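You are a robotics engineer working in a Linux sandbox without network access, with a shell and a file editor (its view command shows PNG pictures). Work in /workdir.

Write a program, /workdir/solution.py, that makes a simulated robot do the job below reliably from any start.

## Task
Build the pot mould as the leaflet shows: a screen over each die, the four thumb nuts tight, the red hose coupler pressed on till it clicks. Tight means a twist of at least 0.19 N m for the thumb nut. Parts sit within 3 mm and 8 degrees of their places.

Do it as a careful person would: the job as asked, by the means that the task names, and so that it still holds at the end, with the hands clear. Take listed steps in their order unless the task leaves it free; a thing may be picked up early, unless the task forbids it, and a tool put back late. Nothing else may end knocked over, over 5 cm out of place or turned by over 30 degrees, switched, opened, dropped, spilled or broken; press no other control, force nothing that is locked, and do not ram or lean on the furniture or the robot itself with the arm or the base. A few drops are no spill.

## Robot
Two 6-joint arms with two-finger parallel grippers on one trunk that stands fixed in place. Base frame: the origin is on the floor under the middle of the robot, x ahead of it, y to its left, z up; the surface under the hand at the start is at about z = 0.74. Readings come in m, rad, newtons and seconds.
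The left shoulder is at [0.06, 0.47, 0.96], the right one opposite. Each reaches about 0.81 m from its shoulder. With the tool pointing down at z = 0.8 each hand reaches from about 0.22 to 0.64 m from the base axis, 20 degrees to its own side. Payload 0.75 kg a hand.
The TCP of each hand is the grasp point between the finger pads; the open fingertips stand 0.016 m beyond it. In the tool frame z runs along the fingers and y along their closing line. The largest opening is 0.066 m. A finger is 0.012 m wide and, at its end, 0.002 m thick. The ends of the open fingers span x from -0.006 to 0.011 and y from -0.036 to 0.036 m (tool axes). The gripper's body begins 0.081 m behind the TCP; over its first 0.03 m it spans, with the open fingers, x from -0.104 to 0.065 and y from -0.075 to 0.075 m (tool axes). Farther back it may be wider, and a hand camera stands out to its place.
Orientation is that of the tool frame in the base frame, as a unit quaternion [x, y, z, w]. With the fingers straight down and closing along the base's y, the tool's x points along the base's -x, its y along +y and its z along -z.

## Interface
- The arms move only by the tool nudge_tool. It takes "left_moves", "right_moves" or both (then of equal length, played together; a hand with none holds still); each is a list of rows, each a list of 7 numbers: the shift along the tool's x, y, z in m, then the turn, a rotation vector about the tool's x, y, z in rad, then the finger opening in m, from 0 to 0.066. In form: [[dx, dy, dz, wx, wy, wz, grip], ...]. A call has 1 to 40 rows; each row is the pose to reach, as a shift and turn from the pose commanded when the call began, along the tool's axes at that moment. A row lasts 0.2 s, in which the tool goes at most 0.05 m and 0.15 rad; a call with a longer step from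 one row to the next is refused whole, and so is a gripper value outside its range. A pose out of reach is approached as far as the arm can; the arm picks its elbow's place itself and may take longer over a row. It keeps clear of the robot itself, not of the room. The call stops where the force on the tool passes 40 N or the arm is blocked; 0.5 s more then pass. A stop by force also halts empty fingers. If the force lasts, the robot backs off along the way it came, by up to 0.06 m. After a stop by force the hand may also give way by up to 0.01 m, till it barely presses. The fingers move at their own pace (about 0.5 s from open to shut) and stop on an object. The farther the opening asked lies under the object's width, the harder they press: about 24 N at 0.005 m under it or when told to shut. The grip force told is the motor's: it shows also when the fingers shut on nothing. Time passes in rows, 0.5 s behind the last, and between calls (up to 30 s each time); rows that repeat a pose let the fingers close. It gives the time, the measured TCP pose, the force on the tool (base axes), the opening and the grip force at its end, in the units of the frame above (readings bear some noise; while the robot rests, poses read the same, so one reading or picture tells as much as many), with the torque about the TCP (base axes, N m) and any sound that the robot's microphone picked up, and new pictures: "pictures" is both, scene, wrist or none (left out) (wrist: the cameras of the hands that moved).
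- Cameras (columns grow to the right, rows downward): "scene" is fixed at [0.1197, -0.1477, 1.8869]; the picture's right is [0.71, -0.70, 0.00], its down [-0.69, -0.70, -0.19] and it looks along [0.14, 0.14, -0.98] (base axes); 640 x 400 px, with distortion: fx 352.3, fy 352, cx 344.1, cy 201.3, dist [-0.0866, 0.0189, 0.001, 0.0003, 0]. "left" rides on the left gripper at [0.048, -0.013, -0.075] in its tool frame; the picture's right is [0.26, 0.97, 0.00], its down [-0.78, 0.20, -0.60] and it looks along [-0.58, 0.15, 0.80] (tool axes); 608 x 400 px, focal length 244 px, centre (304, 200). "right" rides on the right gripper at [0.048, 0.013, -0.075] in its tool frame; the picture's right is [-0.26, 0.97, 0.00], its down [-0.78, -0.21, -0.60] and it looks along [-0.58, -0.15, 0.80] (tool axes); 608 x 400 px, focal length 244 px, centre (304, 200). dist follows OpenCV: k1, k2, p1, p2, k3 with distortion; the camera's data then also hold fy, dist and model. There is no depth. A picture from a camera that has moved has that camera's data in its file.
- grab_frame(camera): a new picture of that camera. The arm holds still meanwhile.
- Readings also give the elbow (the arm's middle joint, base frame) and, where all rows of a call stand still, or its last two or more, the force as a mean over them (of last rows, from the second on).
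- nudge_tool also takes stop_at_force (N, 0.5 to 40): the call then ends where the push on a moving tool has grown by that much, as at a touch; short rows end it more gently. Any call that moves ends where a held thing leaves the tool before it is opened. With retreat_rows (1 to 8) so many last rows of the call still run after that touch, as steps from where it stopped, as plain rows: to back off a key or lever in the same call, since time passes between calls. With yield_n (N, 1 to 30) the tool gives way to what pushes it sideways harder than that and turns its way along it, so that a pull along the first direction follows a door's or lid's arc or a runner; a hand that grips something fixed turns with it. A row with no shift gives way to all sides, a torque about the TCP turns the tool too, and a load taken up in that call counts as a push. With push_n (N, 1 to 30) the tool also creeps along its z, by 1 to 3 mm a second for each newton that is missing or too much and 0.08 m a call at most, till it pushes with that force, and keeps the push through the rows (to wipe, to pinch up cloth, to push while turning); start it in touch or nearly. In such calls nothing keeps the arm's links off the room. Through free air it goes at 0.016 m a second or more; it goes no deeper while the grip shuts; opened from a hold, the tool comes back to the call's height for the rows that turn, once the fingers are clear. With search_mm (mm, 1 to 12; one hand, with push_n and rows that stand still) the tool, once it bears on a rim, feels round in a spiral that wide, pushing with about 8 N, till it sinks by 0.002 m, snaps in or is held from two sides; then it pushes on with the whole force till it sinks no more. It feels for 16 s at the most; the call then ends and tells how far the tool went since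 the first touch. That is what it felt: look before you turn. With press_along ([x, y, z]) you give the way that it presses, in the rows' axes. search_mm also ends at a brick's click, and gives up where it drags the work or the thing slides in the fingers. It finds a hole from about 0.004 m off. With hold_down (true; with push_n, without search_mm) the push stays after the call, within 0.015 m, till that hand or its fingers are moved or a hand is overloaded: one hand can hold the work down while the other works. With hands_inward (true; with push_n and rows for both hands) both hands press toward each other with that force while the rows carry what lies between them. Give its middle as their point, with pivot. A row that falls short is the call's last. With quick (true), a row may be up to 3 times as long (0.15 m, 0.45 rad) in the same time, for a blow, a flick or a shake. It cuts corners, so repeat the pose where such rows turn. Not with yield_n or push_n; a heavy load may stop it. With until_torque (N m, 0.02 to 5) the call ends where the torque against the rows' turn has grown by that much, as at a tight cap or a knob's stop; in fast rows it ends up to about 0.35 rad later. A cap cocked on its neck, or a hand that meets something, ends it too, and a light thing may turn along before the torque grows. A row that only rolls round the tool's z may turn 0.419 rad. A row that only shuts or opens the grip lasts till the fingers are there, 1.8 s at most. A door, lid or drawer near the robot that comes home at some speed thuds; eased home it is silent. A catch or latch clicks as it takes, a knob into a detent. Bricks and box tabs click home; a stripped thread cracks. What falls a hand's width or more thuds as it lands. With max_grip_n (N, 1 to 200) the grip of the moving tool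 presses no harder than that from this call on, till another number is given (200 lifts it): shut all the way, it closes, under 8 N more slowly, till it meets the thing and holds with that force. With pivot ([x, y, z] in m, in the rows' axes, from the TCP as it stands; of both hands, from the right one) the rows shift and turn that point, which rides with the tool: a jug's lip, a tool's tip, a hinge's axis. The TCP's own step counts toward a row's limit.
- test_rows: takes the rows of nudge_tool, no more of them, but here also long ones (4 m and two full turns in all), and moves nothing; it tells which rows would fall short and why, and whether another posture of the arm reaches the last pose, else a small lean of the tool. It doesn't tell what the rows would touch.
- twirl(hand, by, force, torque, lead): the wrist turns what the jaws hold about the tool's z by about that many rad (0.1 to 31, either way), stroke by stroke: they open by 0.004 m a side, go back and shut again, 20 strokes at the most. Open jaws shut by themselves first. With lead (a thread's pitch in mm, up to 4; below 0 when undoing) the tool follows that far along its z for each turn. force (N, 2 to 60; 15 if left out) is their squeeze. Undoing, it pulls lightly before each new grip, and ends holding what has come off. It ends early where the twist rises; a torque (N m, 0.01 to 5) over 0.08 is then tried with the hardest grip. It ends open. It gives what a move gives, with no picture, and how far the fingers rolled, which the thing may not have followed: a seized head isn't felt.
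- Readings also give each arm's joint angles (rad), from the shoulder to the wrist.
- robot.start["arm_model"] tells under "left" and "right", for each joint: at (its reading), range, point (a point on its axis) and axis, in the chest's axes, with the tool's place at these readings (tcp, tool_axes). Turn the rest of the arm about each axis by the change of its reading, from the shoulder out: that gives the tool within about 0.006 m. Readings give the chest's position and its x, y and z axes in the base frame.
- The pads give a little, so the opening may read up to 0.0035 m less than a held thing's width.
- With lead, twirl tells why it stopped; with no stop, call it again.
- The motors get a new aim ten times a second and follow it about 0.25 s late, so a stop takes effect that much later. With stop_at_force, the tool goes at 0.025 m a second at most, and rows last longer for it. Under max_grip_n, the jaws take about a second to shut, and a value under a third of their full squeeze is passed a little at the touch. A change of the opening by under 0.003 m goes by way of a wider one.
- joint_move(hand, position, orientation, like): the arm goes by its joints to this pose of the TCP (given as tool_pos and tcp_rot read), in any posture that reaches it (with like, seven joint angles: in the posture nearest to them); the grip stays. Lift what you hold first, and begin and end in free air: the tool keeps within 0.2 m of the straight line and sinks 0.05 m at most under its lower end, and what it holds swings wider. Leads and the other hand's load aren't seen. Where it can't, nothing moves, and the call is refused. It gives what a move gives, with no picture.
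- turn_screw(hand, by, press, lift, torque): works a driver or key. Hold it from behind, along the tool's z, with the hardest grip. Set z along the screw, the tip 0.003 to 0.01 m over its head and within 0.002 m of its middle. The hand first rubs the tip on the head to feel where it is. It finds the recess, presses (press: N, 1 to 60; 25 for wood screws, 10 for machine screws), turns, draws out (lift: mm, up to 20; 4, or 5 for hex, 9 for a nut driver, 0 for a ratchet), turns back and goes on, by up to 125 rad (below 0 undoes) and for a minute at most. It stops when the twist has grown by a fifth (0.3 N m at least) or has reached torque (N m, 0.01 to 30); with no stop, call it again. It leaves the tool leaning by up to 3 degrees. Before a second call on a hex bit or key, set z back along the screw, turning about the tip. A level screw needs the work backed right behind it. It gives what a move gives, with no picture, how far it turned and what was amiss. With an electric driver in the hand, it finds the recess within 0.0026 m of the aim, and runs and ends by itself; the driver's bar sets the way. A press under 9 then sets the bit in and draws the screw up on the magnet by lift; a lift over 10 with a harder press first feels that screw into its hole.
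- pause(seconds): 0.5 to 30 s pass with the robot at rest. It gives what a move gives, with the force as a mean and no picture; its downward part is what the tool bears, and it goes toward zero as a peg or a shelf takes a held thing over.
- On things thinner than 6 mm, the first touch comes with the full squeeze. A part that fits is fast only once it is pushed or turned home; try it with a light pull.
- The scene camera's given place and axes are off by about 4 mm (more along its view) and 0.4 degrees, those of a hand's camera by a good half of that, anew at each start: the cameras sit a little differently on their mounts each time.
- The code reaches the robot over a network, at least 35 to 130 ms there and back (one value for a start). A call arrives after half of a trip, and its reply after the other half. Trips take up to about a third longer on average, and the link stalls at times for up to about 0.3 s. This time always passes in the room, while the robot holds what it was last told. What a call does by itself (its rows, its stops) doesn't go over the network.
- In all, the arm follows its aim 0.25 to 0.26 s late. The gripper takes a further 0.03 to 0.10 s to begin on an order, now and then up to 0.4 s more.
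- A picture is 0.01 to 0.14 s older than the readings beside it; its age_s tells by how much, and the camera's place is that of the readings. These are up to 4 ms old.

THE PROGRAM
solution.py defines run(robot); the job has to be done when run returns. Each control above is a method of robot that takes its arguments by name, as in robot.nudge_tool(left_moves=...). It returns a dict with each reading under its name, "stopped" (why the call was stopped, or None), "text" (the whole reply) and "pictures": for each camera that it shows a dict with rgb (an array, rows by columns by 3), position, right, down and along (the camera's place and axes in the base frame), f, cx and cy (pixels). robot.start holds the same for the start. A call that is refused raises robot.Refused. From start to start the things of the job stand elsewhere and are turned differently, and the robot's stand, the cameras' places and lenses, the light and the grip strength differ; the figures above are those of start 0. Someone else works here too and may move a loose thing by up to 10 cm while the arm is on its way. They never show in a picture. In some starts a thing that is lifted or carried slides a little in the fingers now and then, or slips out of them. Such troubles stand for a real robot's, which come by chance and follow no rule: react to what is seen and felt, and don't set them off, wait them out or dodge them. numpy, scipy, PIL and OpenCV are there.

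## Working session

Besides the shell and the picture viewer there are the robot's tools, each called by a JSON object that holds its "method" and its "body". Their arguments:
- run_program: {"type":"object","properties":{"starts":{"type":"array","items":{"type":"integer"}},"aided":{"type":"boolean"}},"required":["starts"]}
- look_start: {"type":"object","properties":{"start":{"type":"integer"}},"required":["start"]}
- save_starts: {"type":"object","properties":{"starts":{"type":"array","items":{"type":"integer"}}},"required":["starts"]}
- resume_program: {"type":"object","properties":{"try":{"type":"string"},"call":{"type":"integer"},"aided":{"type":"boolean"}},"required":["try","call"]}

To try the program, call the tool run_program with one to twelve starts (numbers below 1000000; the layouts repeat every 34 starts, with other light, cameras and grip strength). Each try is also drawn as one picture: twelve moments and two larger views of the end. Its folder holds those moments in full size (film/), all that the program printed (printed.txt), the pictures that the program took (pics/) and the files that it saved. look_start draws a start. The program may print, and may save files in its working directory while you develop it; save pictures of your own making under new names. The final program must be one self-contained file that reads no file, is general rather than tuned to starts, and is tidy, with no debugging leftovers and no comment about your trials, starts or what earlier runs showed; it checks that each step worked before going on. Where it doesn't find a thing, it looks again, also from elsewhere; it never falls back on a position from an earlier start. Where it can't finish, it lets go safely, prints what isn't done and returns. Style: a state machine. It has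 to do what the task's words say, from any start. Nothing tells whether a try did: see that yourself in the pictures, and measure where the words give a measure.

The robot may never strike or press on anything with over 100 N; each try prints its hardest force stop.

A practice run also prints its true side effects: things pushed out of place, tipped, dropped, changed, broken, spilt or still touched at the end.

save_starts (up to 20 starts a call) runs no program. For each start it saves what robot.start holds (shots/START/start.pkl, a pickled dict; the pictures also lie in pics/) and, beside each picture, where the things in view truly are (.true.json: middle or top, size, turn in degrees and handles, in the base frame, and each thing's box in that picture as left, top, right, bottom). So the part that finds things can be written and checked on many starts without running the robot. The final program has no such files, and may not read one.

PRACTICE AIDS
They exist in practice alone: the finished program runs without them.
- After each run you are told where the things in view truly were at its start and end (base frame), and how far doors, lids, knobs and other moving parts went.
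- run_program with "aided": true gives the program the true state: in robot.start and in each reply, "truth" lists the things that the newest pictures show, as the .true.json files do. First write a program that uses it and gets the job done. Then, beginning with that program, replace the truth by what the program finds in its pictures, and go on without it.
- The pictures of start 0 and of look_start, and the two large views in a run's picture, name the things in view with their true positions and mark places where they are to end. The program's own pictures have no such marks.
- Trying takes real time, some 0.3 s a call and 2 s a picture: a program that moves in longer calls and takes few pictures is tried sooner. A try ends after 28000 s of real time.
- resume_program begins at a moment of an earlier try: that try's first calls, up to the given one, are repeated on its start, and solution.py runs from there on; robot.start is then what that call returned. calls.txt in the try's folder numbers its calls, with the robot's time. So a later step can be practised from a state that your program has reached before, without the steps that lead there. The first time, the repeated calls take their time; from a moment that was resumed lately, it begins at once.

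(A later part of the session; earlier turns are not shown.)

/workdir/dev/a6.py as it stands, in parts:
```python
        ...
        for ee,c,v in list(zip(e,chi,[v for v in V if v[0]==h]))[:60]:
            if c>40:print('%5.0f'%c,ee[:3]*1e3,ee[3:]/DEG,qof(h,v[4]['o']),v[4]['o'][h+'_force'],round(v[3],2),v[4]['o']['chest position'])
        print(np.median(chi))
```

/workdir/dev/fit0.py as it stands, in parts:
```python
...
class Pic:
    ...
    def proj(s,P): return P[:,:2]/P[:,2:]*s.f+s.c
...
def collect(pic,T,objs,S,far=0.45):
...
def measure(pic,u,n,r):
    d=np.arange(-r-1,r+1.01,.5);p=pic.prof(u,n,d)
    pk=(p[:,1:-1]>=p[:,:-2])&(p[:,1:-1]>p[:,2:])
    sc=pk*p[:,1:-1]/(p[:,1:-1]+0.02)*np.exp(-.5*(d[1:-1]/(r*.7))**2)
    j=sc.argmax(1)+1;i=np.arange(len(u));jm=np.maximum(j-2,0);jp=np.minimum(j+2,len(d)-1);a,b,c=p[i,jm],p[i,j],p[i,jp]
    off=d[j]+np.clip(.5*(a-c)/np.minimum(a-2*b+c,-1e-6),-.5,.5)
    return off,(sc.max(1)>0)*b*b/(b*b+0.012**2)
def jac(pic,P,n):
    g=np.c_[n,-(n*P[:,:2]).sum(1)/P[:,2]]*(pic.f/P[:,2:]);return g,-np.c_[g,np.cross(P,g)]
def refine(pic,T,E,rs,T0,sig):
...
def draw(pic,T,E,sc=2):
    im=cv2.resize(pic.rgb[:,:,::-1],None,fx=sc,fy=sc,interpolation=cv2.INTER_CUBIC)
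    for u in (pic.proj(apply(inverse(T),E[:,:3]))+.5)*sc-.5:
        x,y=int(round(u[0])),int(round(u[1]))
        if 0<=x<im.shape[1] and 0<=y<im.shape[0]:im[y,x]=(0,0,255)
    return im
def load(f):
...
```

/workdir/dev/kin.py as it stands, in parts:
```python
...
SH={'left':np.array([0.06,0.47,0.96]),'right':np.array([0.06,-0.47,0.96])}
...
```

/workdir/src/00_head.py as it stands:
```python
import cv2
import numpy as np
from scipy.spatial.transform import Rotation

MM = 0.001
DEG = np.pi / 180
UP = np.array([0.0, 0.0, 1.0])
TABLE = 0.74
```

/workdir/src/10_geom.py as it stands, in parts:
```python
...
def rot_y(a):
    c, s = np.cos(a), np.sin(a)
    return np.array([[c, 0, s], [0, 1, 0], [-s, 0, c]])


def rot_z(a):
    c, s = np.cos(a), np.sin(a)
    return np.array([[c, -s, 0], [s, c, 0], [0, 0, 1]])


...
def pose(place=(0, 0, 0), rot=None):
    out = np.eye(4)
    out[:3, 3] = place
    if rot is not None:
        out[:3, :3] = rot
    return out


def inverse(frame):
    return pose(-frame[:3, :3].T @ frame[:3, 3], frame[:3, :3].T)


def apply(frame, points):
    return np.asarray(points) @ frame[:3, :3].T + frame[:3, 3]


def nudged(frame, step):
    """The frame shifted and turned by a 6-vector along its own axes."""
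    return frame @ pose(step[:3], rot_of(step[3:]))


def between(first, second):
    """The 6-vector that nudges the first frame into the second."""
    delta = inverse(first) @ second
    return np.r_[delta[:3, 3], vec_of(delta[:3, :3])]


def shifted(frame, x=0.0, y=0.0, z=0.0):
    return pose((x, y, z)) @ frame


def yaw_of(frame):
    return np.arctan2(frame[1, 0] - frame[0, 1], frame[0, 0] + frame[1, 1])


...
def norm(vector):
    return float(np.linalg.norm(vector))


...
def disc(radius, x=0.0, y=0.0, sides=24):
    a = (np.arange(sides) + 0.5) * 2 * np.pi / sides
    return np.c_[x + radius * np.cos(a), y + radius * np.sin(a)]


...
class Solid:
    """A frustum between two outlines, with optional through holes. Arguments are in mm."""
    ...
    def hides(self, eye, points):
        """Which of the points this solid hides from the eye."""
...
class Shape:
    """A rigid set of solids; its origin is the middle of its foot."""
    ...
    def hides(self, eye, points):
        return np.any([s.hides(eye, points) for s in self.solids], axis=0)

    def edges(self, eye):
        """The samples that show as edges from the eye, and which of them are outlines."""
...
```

```bash
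cd /workdir; cat > dev/a10.py <<'E'
from fit0 import *
import glob
def mount(h):
    s=1 if h=='left' else -1
    return pose([.048,-.0127*s,-.075],rot_z(s*165.16*DEG)@rot_y(36.65*DEG)@rot_z(-90*DEG))
F=np.array([6,-5,20,-20,2,38,15.5,20.])
def finger(F,w):
    a1,a2,b1,b2,t,T,z,b3=F;out=[]
    for s in(1,-1):
        top=np.array([[a1,0],[a1,t],[a2,t],[a2,0]]);bot=np.array([[b3,0],[b1,T],[b2,T],[b2,0]])
        out.append(Solid(-60,z,((bot+[0,w/2])*[1,s])[::s],((top+[0,w/2])*[1,s])[::s],step=1))
    return Shape(*out)
V=[];mask=np.zeros((400,608),bool)
for f in sorted(glob.glob('shots/*/start.pkl')):
    d=pickle.load(open(f,'rb'))
    for h in SH:p=Pic(d['pictures'][h],mask);p.T=p.X=mount(h);p.w=66;p.h=h;V.append(p)
st,LOG=pickle.load(open('runs/006_start4/fingers.pkl','rb'))
for l in LOG:
    h=l['h']
    if h in l['o']['pictures'] and l['rows'][-1][6]>0:p=Pic(l['o']['pictures'][h],mask);p.T=p.X=mount(h);p.w=l['rows'][-1][6]*1e3;p.h=h;V.append(p)
sig=np.array([.002]*3+[.003]*3)
from scipy.spatial import cKDTree
for r in[10,8,6,4,3,3,2,2,2]:
    H=np.eye(8)/9;b=np.zeros(8);SS={}
    for w in set(p.w for p in V):
        S=finger(F,w);SS[w]=S,np.stack([(finger(F+1e-6*e,w).samples[:,:3]-S.samples[:,:3])/1e-6 for e in np.eye(8)],-1),cKDTree(S.samples[:,:3])
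    for pic in V:
        S,D,tr=SS[pic.w];E=collect(pic,pic.X,[('plate',np.eye(4))],{'plate':S});E=E[E[:,2]>-.028];pic.E=E
        pic.X,pic.q=refine(pic,pic.X,E,[r,r],pic.T,sig);T=pic.X
        P=apply(inverse(T),E[:,:3]);n=E[:,3:5];d,w=measure(pic,pic.proj(P),n,r);g,J=jac(pic,P,n);B=np.einsum('ni,nij->nj',g@T[:3,:3].T,D[tr.query(E[:,:3])[1]])
        ww=w*E[:,5]/(1+(d/(r*.5))**2)**2/(r*.6)**2
        A=np.linalg.inv(J.T@(J*ww[:,None])+np.diag(sig**-2));C=J.T@(B*ww[:,None]);a=J.T@(ww*d)-between(pic.T,T)/sig**2
        H+=B.T@(B*ww[:,None])-C.T@A@C;b+=B.T@(ww*d)-C.T@A@a
    F=F+np.linalg.solve(H,b)
print(F,np.percentile([p.q for p in V],[0,10,50]))
X=np.array([between(p.T,p.X) for p in V])*1e3
print(X[:80:2].mean(0),X[1:80:2].mean(0),X[:80].std(0));print(X[80:])
cv2.imwrite('tmp/a.png',np.hstack([draw(p,p.X,p.E,3)[330:800,450:1350] for p in(V[3],V[82])]))
E
python3 dev/a10.py
```

```text
[  9.93  -0.15  25.21 -15.65  -0.79  30.82  14.32  26.42] [0.25 0.62 0.75]
[ 0.68  0.28 -0.32 -0.15 -0.22 -0.13] [-0.79  0.37  0.53 -0.12  0.02  0.89] [1.32 0.99 1.74 0.96 0.7  1.93]
[[ 1.6  -1.28 -1.07  1.92  0.29 -0.22]
 [ 1.41 -1.48  0.1   2.14  1.14 -0.68]
 [ 1.52 -1.44  0.65  2.25  0.35 -1.16]
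 [ 1.63 -1.1   0.3   2.29  0.22 -1.  ]
 [ 0.84 -0.57 -0.15  0.94  0.08 -0.26]
 [ 1.67 -1.35 -0.8   2.05  0.25  0.16]
 [-1.6  -0.13 -0.79  0.95 -0.57  2.  ]
 [-1.71 -0.51  0.95  1.15 -1.12  0.69]
 [-1.8  -0.49  1.46  1.28 -0.51  1.27]
 [-1.91 -0.02  0.51  1.36 -0.27  1.23]
 [-2.    0.23  0.24  1.48 -0.42  0.05]
 [-1.93 -0.37  0.05  0.83 -0.25  0.02]]
```

View /workdir/tmp/a.png

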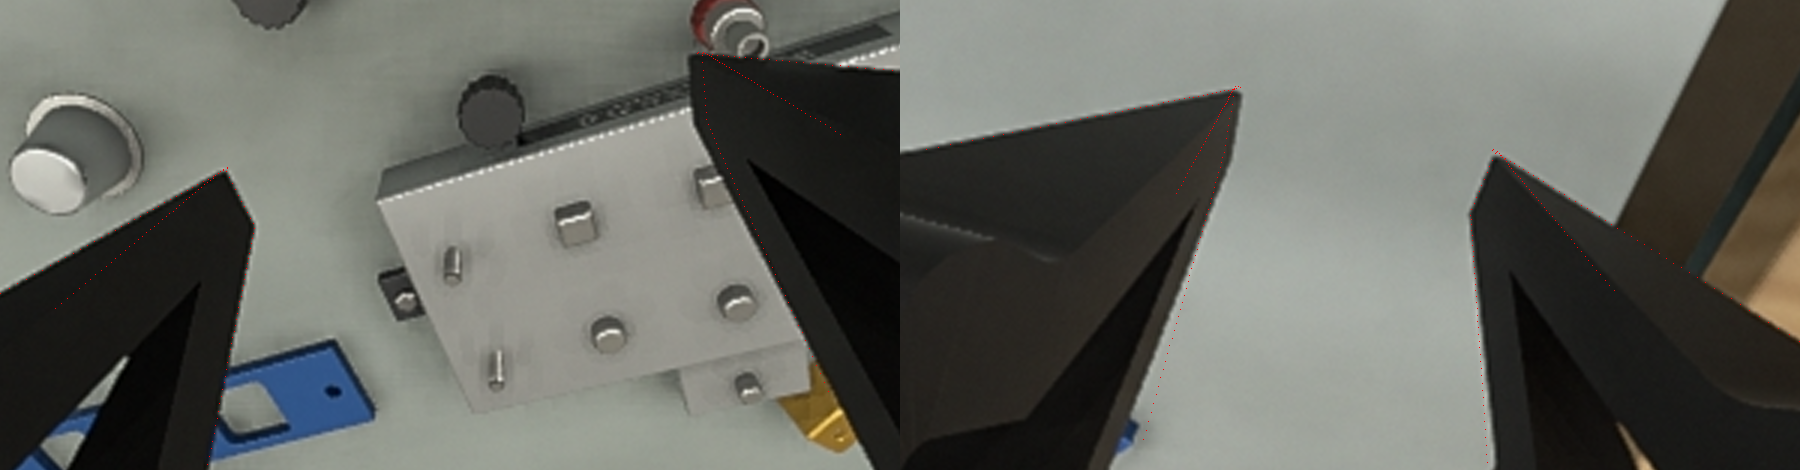

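```bash
cd /workdir; python3 - <<'E'
s=open('dev/a10.py').read()
a=s.index("F=np.array");b=s.index("V=[];mask")
s=s[:a]+'''F=np.array([[14,21,-25],[6.3,1.8,15],[6.5,0,14.5],[-3,0,14.5],[-9,0,-25]]*2).ravel();F0=F.copy();NF=30
def pts(F,w):
    out=[];tan=[]
    for s,P in zip((1,-1),F.reshape(2,5,3)):
        P=(P+[0,w/2,0])*[1,s,1]*MM
        for i,n in((0,30),(2,10),(3,30)):
            out.append(P[i]+np.outer(np.linspace(.1,.9,n),P[i+1]-P[i]));tan.append(np.tile(P[i+1]-P[i],(n,1)))
    return np.vstack(out),np.vstack(tan)
def coll(pic):
    W,t=pts(F,pic.w);I=inverse(pic.X);t=pic.proj(apply(I,W+t*1e-3))-pic.proj(apply(I,W));t/=np.linalg.norm(t,axis=1)[:,None]
    return np.c_[W,t[:,1],-t[:,0],np.ones(len(W))]
'''+s[b:]
s=s.replace("[-1][6]>0:","[-1][6]>0.03:")
a=s.index("    H=np.eye(8)");b=s.index("        pic.X,pic.q=refine")
s=s[:a]+'''    H=np.eye(NF)/25;b=-H@(F-F0);D=np.stack([(pts(F+e,0)[0]-pts(F,0)[0]) for e in np.eye(NF)],-1)
    for pic in V:
        E=pic.E=coll(pic)
'''+s[b:]
s=s.replace("D[tr.query(E[:,:3])[1]]","D")
# tie the mount over the openings of one camera
s=s.replace("        A=np.linalg.inv(J.T","        pic.lin=J,B,ww,d\n    for grp in [[p] for p in V[:80]]+[[p for p in V[80:] if p.h==h] for h in SH]:\n        J,B,ww,d=[np.concatenate(x) for x in zip(*[p.lin for p in grp])];pic=grp[0];T=pic.X;ww=ww*(5 if len(grp)>1 else 1)\n        A=np.linalg.inv(J.T")
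s=s.replace("pic.X,pic.q=refine(pic,pic.X,E,[r,r],pic.T,sig);T=pic.X","pic.Y,pic.q=refine(pic,pic.X,E,[r,r],pic.T,sig);T=pic.X")
s=s.replace("-C.T@A@a\n    F=F+np.linalg.solve(H,b)","-C.T@A@a\n        for p in grp:p.bk=A,C,a\n    x=np.linalg.solve(H,b);F=F+x\n    for p in V:A,C,a=p.bk;p.X=nudged(p.X,A@(a-C@x))")
s=s.replace("between(p.T,p.X) for","between(p.T,p.Y) for").replace("print(F,","print(F.reshape(2,15),").replace("[10,8,6,4,3,3,2,2,2]","[12,12,10,8,6,4,3,3,2,2,2]")
open('dev/a10.py','w').write(s)
E
python3 dev/a10.py
```

```text
[[ 16.98  19.62 -24.97   8.59   2.44  15.74   6.47   0.3   15.67  -0.94   0.22  15.49 -14.54   3.94 -22.64]
 [ 16.93  19.45 -25.06   8.59   2.09  15.59   6.48  -0.13  15.48  -0.9   -0.2   15.36 -14.47   3.51 -22.71]] [0.28 0.53 0.97]
[ 0.08  0.07 -0.49 -0.07  0.28 -0.38] [ 0.06  0.11  0.49 -0.06 -0.15  0.35] [1.16 1.   2.42 0.65 0.54 1.85]
[[ 1.16 -1.44 -1.32  1.14 -0.11 -1.08]
 [ 1.17 -1.44 -1.25  1.45 -0.1  -1.18]
 [ 1.13 -1.48 -1.04  1.81  0.24 -0.75]
 [ 1.15 -1.43 -1.31  1.34  0.06 -1.19]
 [-1.1  -0.61  0.19  0.57 -0.49  0.05]
 [-1.09 -0.59  0.12  0.77 -0.47  0.11]
 [-1.08 -0.57 -0.    0.91 -0.46  0.17]
 [-1.09 -0.55 -0.1   0.61 -0.52  0.19]]
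```

View /workdir/tmp/a.png

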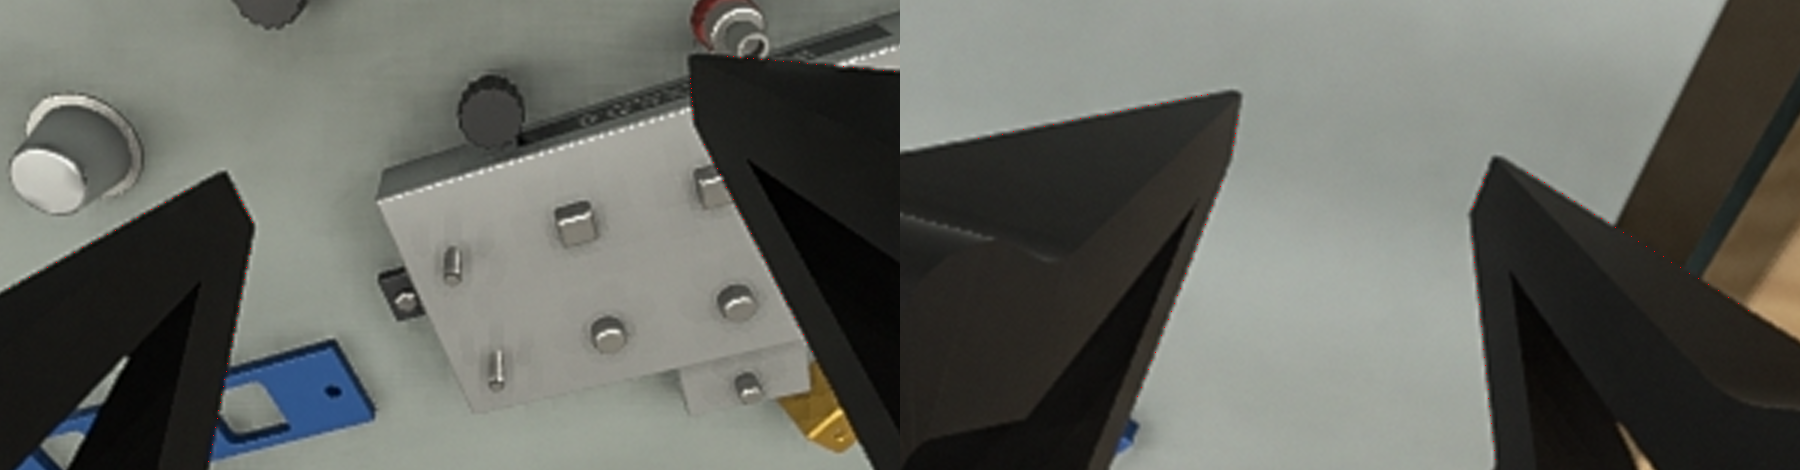

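```bash
cd /workdir
cat > src/20_parts.py <<'E'
# ---------------------------------------------------------------------------------------------
# The kit (sizes in mm)
# ---------------------------------------------------------------------------------------------

DECK, ROW, PITCH, STUD_Y, STUD_TOP = 31.5, 32, 60, 116, 53
NIPPLE_X, BLOCK_TOP = 94, 23.3
COLUMNS = (PITCH, 0, -PITCH)

PLATE = Shape(
    Solid(0, 31.1, box(67.1, 139.2), step=3),
    Solid(0, BLOCK_TOP, box(22.8, 31.6, x=88.8), step=3),
    Solid(0, 7.3, box(13.8, 163.9), step=2),
    Solid(BLOCK_TOP, 35, disc(6, NIPPLE_X, 0, 16)),
    *[Solid(31.1, 41, disc(7.9, ROW, y)) for y in COLUMNS],
    *[Solid(31.1, 41, box(7.7, 7.7, 0, -ROW, y)) for y in COLUMNS],
    *[Solid(31.1, STUD_TOP, disc(4, x, y, 16)) for x in (ROW, -ROW) for y in (STUD_Y, -STUD_Y)])


def bar_shape(window):
    holes = [window + (0, y) for y in COLUMNS] + [disc(4.65, 0, y, 16) for y in (STUD_Y, -STUD_Y)]
    return Shape(Solid(0, 9.3, box(28.35, 128.9), holes=holes, step=2.5))


@dataclass(frozen=True, eq=False)
class Kind:
    name: str
    family: str
    colour: str
    folds: int          # how many turns about its axis look alike; 0 for a round part
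    shape: Shape

    @cached_property
    def height(self):
        return self.shape.corners[:, 2].max()

    @cached_property
    def radius(self):
        return np.linalg.norm(self.shape.corners[:, :2], axis=1).max()


ROUND_DIE = Kind("round die", "die", "brass", 0, Shape(
    Solid(0, 32.6, disc(18.7, sides=40), disc(14, sides=40))))
SQUARE_DIE = Kind("square die", "die", "brass", 4, Shape(
    Solid(0, 32.6, box(16.7, 16.7, 2.6), box(12.6, 12.6, 2.6))))
ROUND_SCREEN = Kind("round screen", "screen", "steel", 0, Shape(
    Solid(0, 1.4, disc(26.2, sides=40)), Solid(1.4, 36.7, disc(21.3, sides=40), disc(16.1, sides=40))))
SQUARE_SCREEN = Kind("square screen", "screen", "steel", 4, Shape(
    Solid(0, 1.4, box(24.6, 24.6, 4.4)), Solid(1.4, 36.7, box(19, 19, 1.5), box(14.3, 14.3, 1.5))))
ROUND_BAR = Kind("round-hole bar", "bar", "blue", 2, bar_shape(disc(22.95, sides=40)))
SQUARE_BAR = Kind("square-hole bar", "bar", "blue", 2, bar_shape(box(20.7, 20.7, 4.3)))
NUT = Kind("thumb nut", "nut", "black", 0, Shape(Solid(0, 14.8, disc(8.6)), Solid(14.8, 26.9, disc(13.6))))
COUPLER = Kind("hose coupler", "coupler", "red", 0, Shape(
    Solid(0, 12.2, disc(11.8)), Solid(12.2, 25.2, disc(9.7)), Solid(25.2, 42.9, disc(5.6, sides=16))))
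BASE = Kind("base plate", "plate", "steel", 1, PLATE)

KINDS = (ROUND_DIE, SQUARE_DIE, ROUND_SCREEN, SQUARE_SCREEN, ROUND_BAR, SQUARE_BAR, NUT, COUPLER)
COUNTS = {"bar": 2, "die": 6, "nut": 4, "coupler": 1, "screen": 6}

# One finger in the tool frame, y counted from its pad: its outline as the hand's camera sees it,
# and convex pieces that cover it.
FINGER_OUTLINE = np.array([[[16.95, 19.5, -25], [8.6, 2.25, 15.65]], [[6.5, 0.1, 15.6], [-0.9, 0, 15.4]],
                           [[-0.9, 0, 15.4], [-14.5, 3.7, -22.7]]]) * MM
FINGER_PIECES = [np.array(piece) * MM for piece in (
    [[8.6, 0, 15.7], [8.6, 2.3, 15.7], [-1, 0, 15.5], [-1, 2.3, 15.5], [24, 34, -59], [24, 7, -59],
     [-28, 7, -59], [-28, 34, -59]],
    [[x, y, z] for y in (7, 30) for x, z in ((14, -36), (22, -40), (25, -48), (22, -56), (15, -59),
                                             (15, -80), (-28, -80), (-28, -59))])]


def both_fingers(points, opening):
    return [(points + (0, opening / 2, 0)) * (1, side, 1) for side in (1, -1)]


E
cat > src/00_head.py <<'E'
"""Build the pot mould with two arms."""

from dataclasses import dataclass
from functools import cached_property

import cv2
import numpy as np
from scipy.spatial.transform import Rotation

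MM = 0.001
DEG = np.pi / 180
UP = np.array([0.0, 0.0, 1.0])
TABLE = 0.74


E
cat > src/30_picture.py <<'E'
# ---------------------------------------------------------------------------------------------
# Pictures and edge matching
# ---------------------------------------------------------------------------------------------

class Picture:
    """One camera picture. `frame` is the camera's pose; `blind` marks pixels that show the robot."""

    def __init__(self, data):
        self.rgb = data["rgb"]
        axes = np.array([data["right"], data["down"], data["along"]]).T
        self.frame = pose(data["position"], Rotation.from_matrix(axes).as_matrix())
        self.focal = np.array([data["f"], data.get("fy", data["f"])])
        self.centre = np.array([data["cx"], data["cy"]]) - 0.5
        self.distortion = data.get("dist")
        self.size = np.array(self.rgb.shape[1::-1])
        self.blind = np.zeros(self.rgb.shape[:2], np.uint8)
        self.blind[:3] = self.blind[-3:] = self.blind[:, :3] = self.blind[:, -3:] = 1
        logs = cv2.GaussianBlur(np.log(self.rgb.astype(np.float32) + 25), (0, 0), 0.8)
        self.tones = logs @ np.float32([[1 / 3, 1 / 3, 1 / 3], [0.7, 0, -0.7], [0.5, -1, 0.5]]).T
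        self.slopes = [cv2.Sobel(self.tones, cv2.CV_32F, dx, 1 - dx, scale=1 / 8) for dx in (1, 0)]

    def project(self, points):
        """Pixels of points that are given in the camera's frame."""
        flat = points[..., :2] / np.maximum(points[..., 2:], 5 * MM)
        if self.distortion is not None:
            k1, k2, p1, p2, k3 = self.distortion
            x, y = flat[..., 0], flat[..., 1]
            r = np.minimum(x * x + y * y, 2)
            gain = 1 + r * (k1 + r * (k2 + r * k3))
            flat = np.stack([x * gain + 2 * p1 * x * y + p2 * (r + 2 * x * x),
                             y * gain + 2 * p2 * x * y + p1 * (r + 2 * y * y)], -1)
        return flat * self.focal + self.centre

    def pixels(self, points):
        """Pixels of points that are given in the base frame."""
        return self.project(apply(inverse(self.frame), points))

    def cover(self, mask, points, rim=0):
        """Paint the convex hull of points in the camera's frame into the mask."""
        hull = cv2.convexHull(self.project(points).clip(-4000, 4000).round().astype(np.int32))
        cv2.fillConvexPoly(mask, hull, 1)
        if rim:
            cv2.polylines(mask, [hull], True, 1, 2 * rim)

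    @staticmethod
    def sample(image, pixels):
        grid = np.float32(pixels if pixels.ndim == 3 else pixels[None])
        values = cv2.remap(image, grid, None, cv2.INTER_LINEAR, borderMode=cv2.BORDER_REPLICATE)
        return values if pixels.ndim == 3 else values[0]

    def shows(self, pixels):
        at = np.clip(pixels.round(), 0, self.size - 1).astype(int)
        return self.blind[at[..., 1], at[..., 0]] == 0

    def contrast(self, pixels, normals):
        """Edge strength across each normal (N, 2) at its row of pixels (N, K, 2)."""
        gx, gy = (self.sample(slope, pixels) for slope in self.slopes)
        nx, ny = np.float32(normals).T[:, :, None, None]
        across, along = gx * nx + gy * ny, gx * ny - gy * nx
        return np.maximum(np.sqrt(np.einsum("ijk,ijk->ij", across, across))
                          - np.sqrt(np.einsum("ijk,ijk->ij", along, along)), 0)

    @cached_property
    def colours(self):
        """Masks of the kit's colours, judged against the table's own colour."""
        grid = np.mgrid[0.3:0.66:0.01, -0.5:0.5:0.01].reshape(2, -1).T
        spots = self.pixels(np.c_[grid, np.full(len(grid), TABLE)])
        spots = spots[self.shows(spots)]
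        table = np.median(self.sample(self.tones, spots) if len(spots) > 50 else self.tones[self.blind == 0], 0)
        light, warm, pink = np.moveaxis(self.tones - table, 2, 0)
        red = (warm > 0.1) & (pink > 0.07 + 0.2 * warm)
        brass = (warm > 0.28) & (pink < 0.1 * warm)
        blue = warm < -0.25
        plain = ~(red | brass | blue)
        busy = np.hypot(self.slopes[0][..., 0], self.slopes[1][..., 0]) > 0.025
        masks = {"red": red, "brass": brass, "blue": blue, "black": plain & (light < -0.36),
                 "steel": plain & (busy | (light > 0.25) | (light < -0.2) | (pink > 0.02)), "plain": plain,
                 "table": (abs(light) < 0.36) & (abs(warm) < 0.045) & (abs(pink) < 0.03)}
        return {name: np.float32(mask & (self.blind == 0)) for name, mask in masks.items()}


class Contour:
    """The edge points of a shape that a picture can show, for a pose in the camera's frame."""

    def __init__(self, picture, shape, relative, screens=(), most=500):
        self.picture = picture
        samples, outline = shape.edges(inverse(relative)[:3, 3])
        points = apply(relative, samples[:, :3])
        pixels = picture.project(points)
        tangents = (picture.project(points + 1e-5 * samples[:, 3:6] @ relative[:3, :3].T) - pixels) / 1e-5
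        scale = np.linalg.norm(tangents, axis=1) + 1e-9
        weights = np.minimum(scale * samples[:, 12] / 3, 1) * np.where(outline, 1, 0.4)
        keep = np.flatnonzero((points[:, 2] > 0.02) & picture.shows(pixels))
        for other, other_relative in screens:
            if len(keep):
                back = inverse(other_relative)
                keep = keep[~other.hides(back[:3, 3], apply(back, points[keep]))]
        self.share = weights[keep].sum() / (weights.sum() + 1e-9)
        stride = len(keep) / most
        if stride > 1:
            keep, weights = keep[(np.arange(most) * stride).astype(int)], weights * stride
        self.points, self.weights = samples[keep, :3], weights[keep]
        self.normals = np.c_[tangents[keep, 1], -tangents[keep, 0]] / scale[keep, None]
        self.amount = self.weights.sum()

    def scores(self, pixels):
        """How well the contour lies on edges for each of K placements (N, K, 2)."""
        contrast = self.picture.contrast(pixels, self.normals)
        return self.weights @ (self.picture.shows(pixels) * contrast / (contrast + 0.03)) / self.amount

    def measure(self, relative, reach):
        """Each point's distance to the likeliest edge, its weight, and its rate with the pose."""
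        points = apply(relative, self.points)
        steps = np.arange(-reach - 1, reach + 1.01, 0.5)
        pixels = self.picture.project(points)[:, None] + self.normals[:, None] * steps[:, None]
        profile = self.picture.contrast(pixels, self.normals)
        inner = profile[:, 2:-2]
        peaks = (inner >= profile[:, 1:-3]) & (inner > profile[:, 3:-1]) & self.picture.shows(pixels[:, 2:-2])
        merit = peaks * inner / (inner + 0.03) * np.exp(-(steps[2:-2] / reach) ** 2)
        best, rows = merit.argmax(1) + 2, np.arange(len(points))
        before, peak, after = (profile[rows, best + k] for k in (-2, 0, 2))
        gaps = steps[best] + np.clip((before - after) / np.minimum(before - 2 * peak + after, -1e-6) / 2, -0.5, 0.5)
        weights = self.weights * (merit.max(1) > 0) * peak ** 2 / (peak ** 2 + 0.012 ** 2)
        pull = np.c_[self.normals, -(self.normals * points[:, :2]).sum(1) / points[:, 2]]
        pull = pull * self.picture.focal[0] / points[:, 2:] @ relative[:3, :3]
        return gaps, weights, np.c_[pull, np.cross(self.points, pull)]

    def equations(self, relative, reach):
        """Robust normal equations for a nudge of the pose."""
        gaps, weights, rates = self.measure(relative, reach)
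        weights = weights / (1 + (gaps / (0.6 * reach)) ** 2) ** 2 / (0.5 * reach) ** 2
        return rates.T @ (rates * weights[:, None]), rates.T @ (weights * gaps)

    def quality(self, relative):
        """The share of the contour that lies on an edge."""
        gaps, weights, _ = self.measure(relative, 2)
        slack = 0.5 + 0.25 * MM * self.picture.focal[0] / norm(relative[:3, 3])
        return float(weights @ np.exp(-0.5 * (gaps / slack) ** 2) / self.amount)


def fit_alone(picture, shape, frame, spread, screens=(), reaches=(4, 3, 3, 2, 2, 1.5)):
    """Fit one shape with the camera held fixed. Gives its pose, the quality and the share in view."""
    start = relative = inverse(picture.frame) @ frame
    prior = np.diag(np.maximum(spread, 1e-6) ** -2.0)
    for count, reach in enumerate(reaches):
        if count % 3 == 0:
            contour = Contour(picture, shape, relative, screens, most=250)
            if contour.amount < 3:
                return frame, 0.0, 0.0
        matrix, vector = contour.equations(relative, reach)
        relative = nudged(relative, np.linalg.solve(matrix + prior, vector - prior @ between(start, relative)))
    return picture.frame @ relative, contour.quality(relative), contour.share


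def sweep(picture, shape, frames, offsets, screens=(), keep=1):
    """Try each pose at each offset (base frame) and give the best few poses."""
    found = []
    for frame in frames:
        contour = Contour(picture, shape, inverse(picture.frame) @ frame, screens, most=110)
        if contour.amount > 3 and contour.share > 0.15:
            scores = contour.scores(picture.pixels(apply(frame, contour.points)[:, None] + offsets))
            found.append((scores.max(), shifted(frame, *offsets[scores.argmax()])))
    return [frame for _, frame in sorted(found, key=lambda entry: -entry[0])[:keep]]


def level_grid(reach, step):
    line = np.linspace(-reach, reach, 2 * int(np.ceil(reach / step)) + 1)
    return np.stack(np.meshgrid(line, line, [0.0]), -1).reshape(-1, 3)


def standing_spread(kind, shift, turn=10 * DEG):
    """How far a part that stands on a level surface may be from its believed pose."""
    return np.array([shift, shift, 0, 0, 0, turn if kind.folds else 0])


# ---------------------------------------------------------------------------------------------
# Finding things
# ---------------------------------------------------------------------------------------------

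WORK_AREA = np.mgrid[0.16:0.86:0.003, -0.82:0.82:0.003].transpose(1, 2, 0)
BLOBS = {"bar": (5, 35, 0.2), "die": (17, 9, 0.5), "nut": (18, 7, 0.45), "coupler": (7, 6, 0.04),
         "screen": (18, 11, 0.45)}     # height of the colour and blur in mm, least share of it


@dataclass
class Sighting:
    kind: Kind
    frame: np.ndarray
    merit: float


def find_plate(picture):
    starts = [pose((x, y, TABLE), rot_z(yaw * DEG))
              for x in (0.42, 0.58) for y in (-0.24, -0.08, 0.08, 0.24) for yaw in (-8, -4, 0, 4, 8)]
    fits = [fit_alone(picture, PLATE, frame, standing_spread(BASE, 10 * MM))
            for frame in sweep(picture, PLATE, starts, level_grid(0.08, 3 * MM), keep=6)]
    frame, quality, _ = max(fits, key=lambda fit: fit[1], default=(None, 0, 0))
    return Sighting(BASE, frame, quality)


def colour_spots(picture, family, known):
    """Places on the table where the picture shows the family's colour outside the known things."""
    height, blur, least = BLOBS[family]
    colour = next(kind.colour for kind in KINDS if kind.family == family)
    places = np.dstack([WORK_AREA, np.full(WORK_AREA.shape[:2], TABLE + height * MM)])
    plan = picture.sample(picture.colours[colour] * (known == 0), picture.pixels(places))
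    share = cv2.GaussianBlur(plan, (0, 0), blur / 3)
    if family in ("nut", "screen"):
        share -= 0.6 * cv2.GaussianBlur(plan, (0, 0), blur)
        least -= 0.1
    peaks = np.argwhere((share > least) & (share == cv2.dilate(share, np.ones((9, 9)))))
    peaks = sorted(peaks, key=lambda at: -share[tuple(at)])[:COUNTS[family] + 14]
    return [np.r_[WORK_AREA[tuple(at)], TABLE] for at in peaks]


def colour_merit(picture, kind, frame, known):
    """How far the part's pixels have its colour, and those round it the table's (0 to 1)."""
    relative = inverse(picture.frame) @ frame
    body, painted = np.zeros_like(picture.blind), np.zeros_like(picture.blind)
    for solid in kind.shape.solids:
        picture.cover(body, apply(relative, solid.corners))
        picture.cover(painted, apply(relative, solid.corners), rim=2)
    free = (picture.blind == 0) & (known == 0)
    inside = (body > 0) & free
    around = (cv2.dilate(painted, np.ones((5, 5))) > painted) & free
    if not inside.any() or not around.any():
        return 0.0
    colour, usual = {"bar": ("blue", 0.55), "coupler": ("red", 0.06), "screen": ("steel", 0.7)}.get(
        kind.family, (kind.colour, 0.85))
    return float(min(picture.colours[colour][inside].mean() / usual, 1)
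                 * min(0.3 + 1.4 * picture.colours["table"][around].mean(), 1))


def identify(picture, family, place, screens, known):
    """The part of the family that best explains the picture near a place on the table."""
    pixel = norm(place - picture.frame[:3, 3]) / picture.focal[0]
    offsets = level_grid(0.1, 4 * MM) if family == "bar" else level_grid(16 * MM, min(2 * pixel, 2 * MM))
    best = Sighting(None, None, 0.0)
    for kind in KINDS:
        if kind.family == family:
            yaws = {0: [0], 2: range(0, 180, 4), 4: range(0, 90, 10)}[kind.folds]
            starts = [pose(place, rot_z(yaw * DEG)) for yaw in yaws]
            for start in sweep(picture, kind.shape, starts, offsets, screens if family != "bar" else (), keep=2):
                frame, quality, share = fit_alone(picture, kind.shape, start, standing_spread(kind, 5 * MM), screens)
                merit = quality * min(share / 0.6, 1) * colour_merit(picture, kind, frame, known)
                if merit > best.merit:
                    best = Sighting(kind, frame, merit)
    return best


E
cat > dev/t_det.py <<'E'
import sys,pickle,json,glob,time
for f in ['00_head','10_geom','20_parts','30_picture']:exec(open(f'/workdir/src/{f}.py').read())
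np.set_printoptions(linewidth=200,suppress=True,precision=3)
for s in sys.argv[1:]:
    t=time.time();d=pickle.load(open(f'shots/{s}/start.pkl','rb'));pic=Picture(d['pictures']['scene'])
    th={}
    for f in glob.glob(f'shots/{s}/pics/*.true.json'):
        for x in json.load(open(f))['things']:th[tuple(x['centre'])]=x
    p=find_plate(pic);known=np.zeros_like(pic.blind);I=inverse(pic.frame)
    for so in PLATE.solids:pic.cover(known,apply(I@p.frame,so.corners),1)
    scr=[(PLATE,I@p.frame)];out=''
    for fam in COUNTS:
        S=sorted([identify(pic,fam,pl,scr,known) for pl in colour_spots(pic,fam,known)],key=lambda s:-s.merit);K=[]
        out+=' |'+fam[0]
        for x in S:
            if x.merit<.3 or any(norm(x.frame[:2,3]-k.frame[:2,3])<(.08 if fam=='bar' else .03) for k in K):continue
            K.append(x);n=min(th.values(),key=lambda t:norm(x.frame[:2,3]-t['centre'][:2]));e=norm(x.frame[:2,3]-n['centre'][:2])
            out+=' %d%s'%(x.merit*100,'?' if e>.025 else '' if n['name'][:5]==x.kind.name[:5] else 'X')
            if x.merit>.5:
                for so in x.kind.shape.solids:pic.cover(known,apply(I@x.frame,so.corners),1)
    print(s,p.frame[:2,3],'%.1f %.2f'%(yaw_of(p.frame)/DEG,p.merit),n['foot_top_z'][0],out,'%.0fs'%(time.time()-t),flush=True)
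E
export OMP_NUM_THREADS=1 OPENBLAS_NUM_THREADS=1; python3 dev/t_det.py 0 4 10 11 12 16 18 20 23 24
```

```text
0 [0.431 0.031] 0.5 0.53 0.74  |b 66 48 |d |n 84? 75 65? 65? 64? 62? 53? 40? 34? 33? 32? 31? |c |s 67 39 34? 33? 30? 30? 16s
4 [ 0.501 -0.063] 0.2 0.62 0.74  |b 78 69 |d |n 86? 85 84 53? 50? 37? 36? 30? |c |s 76 75 40 35X 32? 31? 16s
10 [0.54  0.032] 0.3 0.56 0.74  |b 84 81 |d |n 84? 78 59 48? 45? 42? 35? 33? |c |s 80 78 65 49 47 42X 30? 17s
11 [ 0.5   -0.016] 0.6 0.33 0.74  |b 79 75 |d |n 67 62? 60? 57 47? 42? 34X 30? |c 62? |s 54 51 47 40 40X 37? 35? 35? 33? 32? 18s
12 [ 0.508 -0.019] 0.1 0.37 0.74  |b 83 58X |d |n 79 76 68? 62? 43? 36? 36X 32? |c 33? |s 45 45 44 43 35? 35? 16s
16 [0.549 0.019] -0.1 0.49 0.74  |b 82 74 |d 63 62 62 54 46 |n 78 75? 71 66? 35? 33? |c |s 74 71 68 61 48 40X 34? 33? 30? 17s
18 [0.554 0.025] 0.1 0.61 0.74  |b 77 73 |d 77 75 66 62 |n 85 64? 56? 43? 40? 37? 37? 36? 35? 33? |c |s 87 69 52 50 39 34? 33? 15s
20 [0.553 0.035] 0.5 0.58 0.74  |b 79 72 |d 76 72 64 61 55 |n 78 77 43? 38? 36? 32? 32? |c 44? |s 53? 53 51X 45X 37? 35? 30? 13s
23 [ 0.541 -0.071] 0.1 0.63 0.74  |b 77 38 |d |n 82? 80 80 65? 64? 56? |c |s 76 71 54 37 32? 12s
24 [ 0.495 -0.162] -0.2 0.51 0.74  |b 79 53 |d |n 86? 75 63 58? 47? 38? 34? 31? |c |s 62 58 51 45 14s
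```

```bash
cd /workdir; cat > dev/t_col.py <<'E'
import sys,pickle,json,glob,time
for f in ['00_head','10_geom','20_parts','30_picture']:exec(open(f'/workdir/src/{f}.py').read())
np.set_printoptions(linewidth=200,suppress=True,precision=3)
import collections
A=collections.defaultdict(list)
for f in sorted(glob.glob('shots/*/start.pkl')):
    d=pickle.load(open(f,'rb'))
    for cam in d['pictures']:
        pic=Picture(d['pictures'][cam]);T=pic.tones
        for x in json.load(open(f[:-9]+f'pics/000_{cam}.true.json'))['things']:
            if 'box' not in x:continue
            l,t,r,b=x['box']
            if min(r-l,b-t)<9 or l<12 or t<12:continue
            ring=T[t-12:b+12,l-12:r+12].reshape(-1,3);ring=ring[ring[:,0]>np.percentile(ring[:,0],40)];tab=np.median(ring,0)
            c=T[(t+b)//2-2:(t+b)//2+3,(l+r)//2-2:(l+r)//2+3].reshape(-1,3)
            A[cam=='scene',x['name'].split()[-1]].append(np.median(c,0)-tab);A[cam=='scene','tab'].append(tab)
for k in sorted(A):print(k,np.percentile(A[k],[5,25,50,75,95],axis=0).T.ravel())
d=pickle.load(open('shots/4/start.pkl','rb'));pic=Picture(d['pictures']['scene']);u=pic.pixels(np.array([[.338,.049,.75]]))[0].astype(int)
T=pic.tones[u[1]-6:u[1]+7,u[0]-6:u[0]+7];T=T-T[0,0];i=np.argsort(-T[...,2].ravel())[:30:3];print(T.reshape(-1,3)[i].T)
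E
python3 dev/t_col.py
```

```text
(False, 'bar') [-1.219 -0.425 -0.229 -0.103  0.041 -0.525 -0.415 -0.068 -0.004  0.034 -0.001  0.007  0.026  0.043  0.054]
(False, 'die') [-0.675 -0.576 -0.472 -0.174  0.155  0.491  0.546  0.566  0.58   0.596 -0.207 -0.193 -0.187 -0.18  -0.162]
(False, 'nut') [-0.864 -0.71  -0.554 -0.489 -0.422 -0.017 -0.005 -0.002  0.002  0.006  0.028  0.031  0.033  0.036  0.039]
(False, 'screen') [-0.433 -0.306 -0.233  0.086  0.396 -0.023 -0.012 -0.007 -0.002  0.004  0.007  0.012  0.016  0.024  0.029]
(False, 'tab') [ 4.917  5.009  5.068  5.132  5.228 -0.038  0.003  0.026  0.06   0.095 -0.05  -0.043 -0.035 -0.027 -0.017]
(True, 'bar') [-0.673 -0.16  -0.131 -0.1   -0.072 -0.073 -0.009 -0.005 -0.002  0.01  -0.002  0.     0.002  0.005  0.027]
(True, 'die') [-0.55  -0.372 -0.24  -0.076  0.13   0.384  0.507  0.529  0.544  0.56  -0.2   -0.179 -0.171 -0.163 -0.141]
(True, 'nut') [-0.747 -0.65  -0.553 -0.513 -0.452 -0.008 -0.004  0.     0.002  0.007  0.023  0.028  0.03   0.033  0.037]
(True, 'screen') [-0.382 -0.133  0.052  0.258  0.423 -0.02  -0.008 -0.004 -0.001  0.005  0.011  0.019  0.023  0.025  0.03 ]
(True, 'tab') [ 4.941  5.046  5.11   5.168  5.246 -0.047 -0.001  0.026  0.055  0.086 -0.047 -0.04  -0.033 -0.027 -0.019]
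[[-0.516 -0.466 -0.422 -0.382 -0.276 -0.391 -0.305 -0.217 -0.36  -0.228]
 [ 0.129  0.12   0.109  0.108  0.094  0.087  0.086  0.079  0.079  0.067]
 [ 0.091  0.086  0.079  0.073  0.068  0.063  0.06   0.056  0.054  0.049]]
```

```bash
cd /workdir; python3 - <<'E'
s=open('src/30_picture.py').read()
s=s.replace("red = (warm > 0.1) & (pink > 0.07 + 0.2 * warm)","red = (warm > 0.06) & (pink > 0.025 + 0.35 * warm)")
s=s.replace("(light < -0.2) | (pink > 0.02)), \"plain\": plain,","(light < -0.25) | (pink > 0.013)),")
s=s.replace("(abs(warm) < 0.045) & (abs(pink) < 0.03)","(abs(warm) < 0.035) & (abs(pink) < 0.016)")
a=s.index("    plan = picture.sample(picture.colours[colour]");b=s.index("    return [np.r_[WORK_AREA")
s=s[:a]+'''    pixels = picture.pixels(places)
    plan = picture.sample(picture.colours[colour] * (known == 0), pixels)
    table = picture.sample(np.maximum(picture.colours["table"], 0.5 * np.float32(known | picture.blind)), pixels)
    share = cv2.GaussianBlur(plan, (0, 0), blur / 3) - 0.6 * cv2.GaussianBlur(plan, (0, 0), blur)
    peaks = (share > least) & (share == cv2.dilate(share, np.ones((9, 9))))
    peaks = np.argwhere(peaks & (cv2.GaussianBlur(table, (0, 0), 12) > 0.25))
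    peaks = sorted(peaks, key=lambda at: -share[tuple(at)])[:2 * COUNTS[family] + 3]
'''+s[b:]
s=s.replace('"bar": (5, 35, 0.2), "die": (17, 9, 0.5), "nut": (18, 7, 0.45), "coupler": (7, 6, 0.04)','"bar": (5, 35, 0.12), "die": (17, 9, 0.35), "nut": (18, 7, 0.33), "coupler": (7, 6, 0.03)').replace('(18, 11, 0.45)','(18, 11, 0.33)')
s=s.replace('"coupler": ("red", 0.06)','"coupler": ("red", 0.04)').replace('min(0.3 + 1.4 * picture.colours["table"][around].mean(), 1)','min(1.5 * picture.colours["table"][around].mean(), 1)')
open('src/30_picture.py','w').write(s)
E
export OMP_NUM_THREADS=1 OPENBLAS_NUM_THREADS=1; python3 dev/t_det.py 0 4 10 11 12 > tmp/o1 & python3 dev/t_det.py 16 18 20 23 24; wait; cat tmp/o1; python3 -m cProfile -s tottime dev/t_det.py 10 | head -20 | cut -c1-150
```

```text
16 [0.549 0.019] -0.1 0.49 0.74  |b 82 74 |d 63 62 62 54 46 |n 78 75? 71 66? |c 41? |s 74 71 68 61 48 38X 15s
18 [0.554 0.025] 0.1 0.61 0.74  |b 77 73 |d 77 75 66 62 |n 85 64? 35? |c |s 87 69 51 50 37X 33? 14s
20 [0.553 0.035] 0.5 0.58 0.74  |b 79 72 |d 76 72 64 61 55 |n 78 77 37? 30? |c 44? |s 51X 45X 37? 33? 11s
23 [ 0.541 -0.071] 0.1 0.63 0.74  |b 77 30 |d 69 67 66 30 |n 82? 80 80 65? 61? 56? 37? |c 44? |s 76 71 53 10s
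24 [ 0.495 -0.162] -0.2 0.51 0.74  |b 79 53 |d 69 67 63 60 51 |n 86? 75 63 58? |c 58? |s 62 58 51 45 13s
0 [0.431 0.031] 0.5 0.53 0.74  |b 66 48 |d 60 57 44X |n 84? 75 65? 64? 63? 62? |c 45? |s 67 37 14s
4 [ 0.501 -0.063] 0.2 0.62 0.74  |b 78 69 |d 71 61 54 |n 86? 85 84 53? 44? |c 53? |s 76 75 40 35X 32? 14s
10 [0.54  0.032] 0.3 0.56 0.74  |b 84 81 |d 78 74 74 72 63 |n 84? 78 56 33? |c 51? |s 79 78 65 49 48 42X 14s
11 [ 0.5   -0.016] 0.6 0.33 0.74  |b 79 75 |d 66 65 63X 62X 59X 59 |n 67 62? 60? 57 34X 32? |c 62? |s 54 53 51 40 40X 31? 10s
12 [ 0.508 -0.019] 0.1 0.37 0.74  |b 83 |d 82 80 75 72 71 68 |n 79 76 68? 62? 43? 36X |c |s 61 45 44 42 8s
10 [0.54  0.032] 0.3 0.56 0.74  |b 84 81 |d 78 74 74 72 63 |n 84? 78 56 33? |c 51? |s 79 78 65 49 48 42X 13s
         1290325 function calls (1275690 primitive calls) in 13.375 seconds

   Ordered by: internal time

   ncalls  tottime  percall  cumtime  percall filename:lineno(function)
     3204    4.611    0.001    4.750    0.001 <string>:22(project)
     3404    1.388    0.000    1.389    0.000 <string>:35(apply)
     2540    1.177    0.000    1.177    0.000 {built-in method numpy._core._multiarray_umath.c_einsum}
       61    1.149    0.019   12.227    0.200 <string>:155(sweep)
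     2551    0.905    0.000    0.905    0.000 {remap}
     5005    0.718    0.000    0.718    0.000 _methods.py:98(_clip)
     1270    0.692    0.001    2.950    0.002 <string>:55(contrast)
     2071    0.436    0.000    1.396    0.001 <string>:51(shows)
     7187    0.257    0.000    0.495    0.000 <string>:126(hides)
    25700    0.227    0.000    0.227    0.000 {method 'reduce' of 'numpy.ufunc' objects}
     2551    0.170    0.000    1.074    0.000 <string>:45(sample)
     2399    0.134    0.000    0.134    0.000 {method 'round' of 'numpy.ndarray' objects}
      612    0.134    0.000    4.350    0.007 <string>:106(scores)
     3241    0.126    0.000    0.129    0.000 shape_base.py:380(stack)
```

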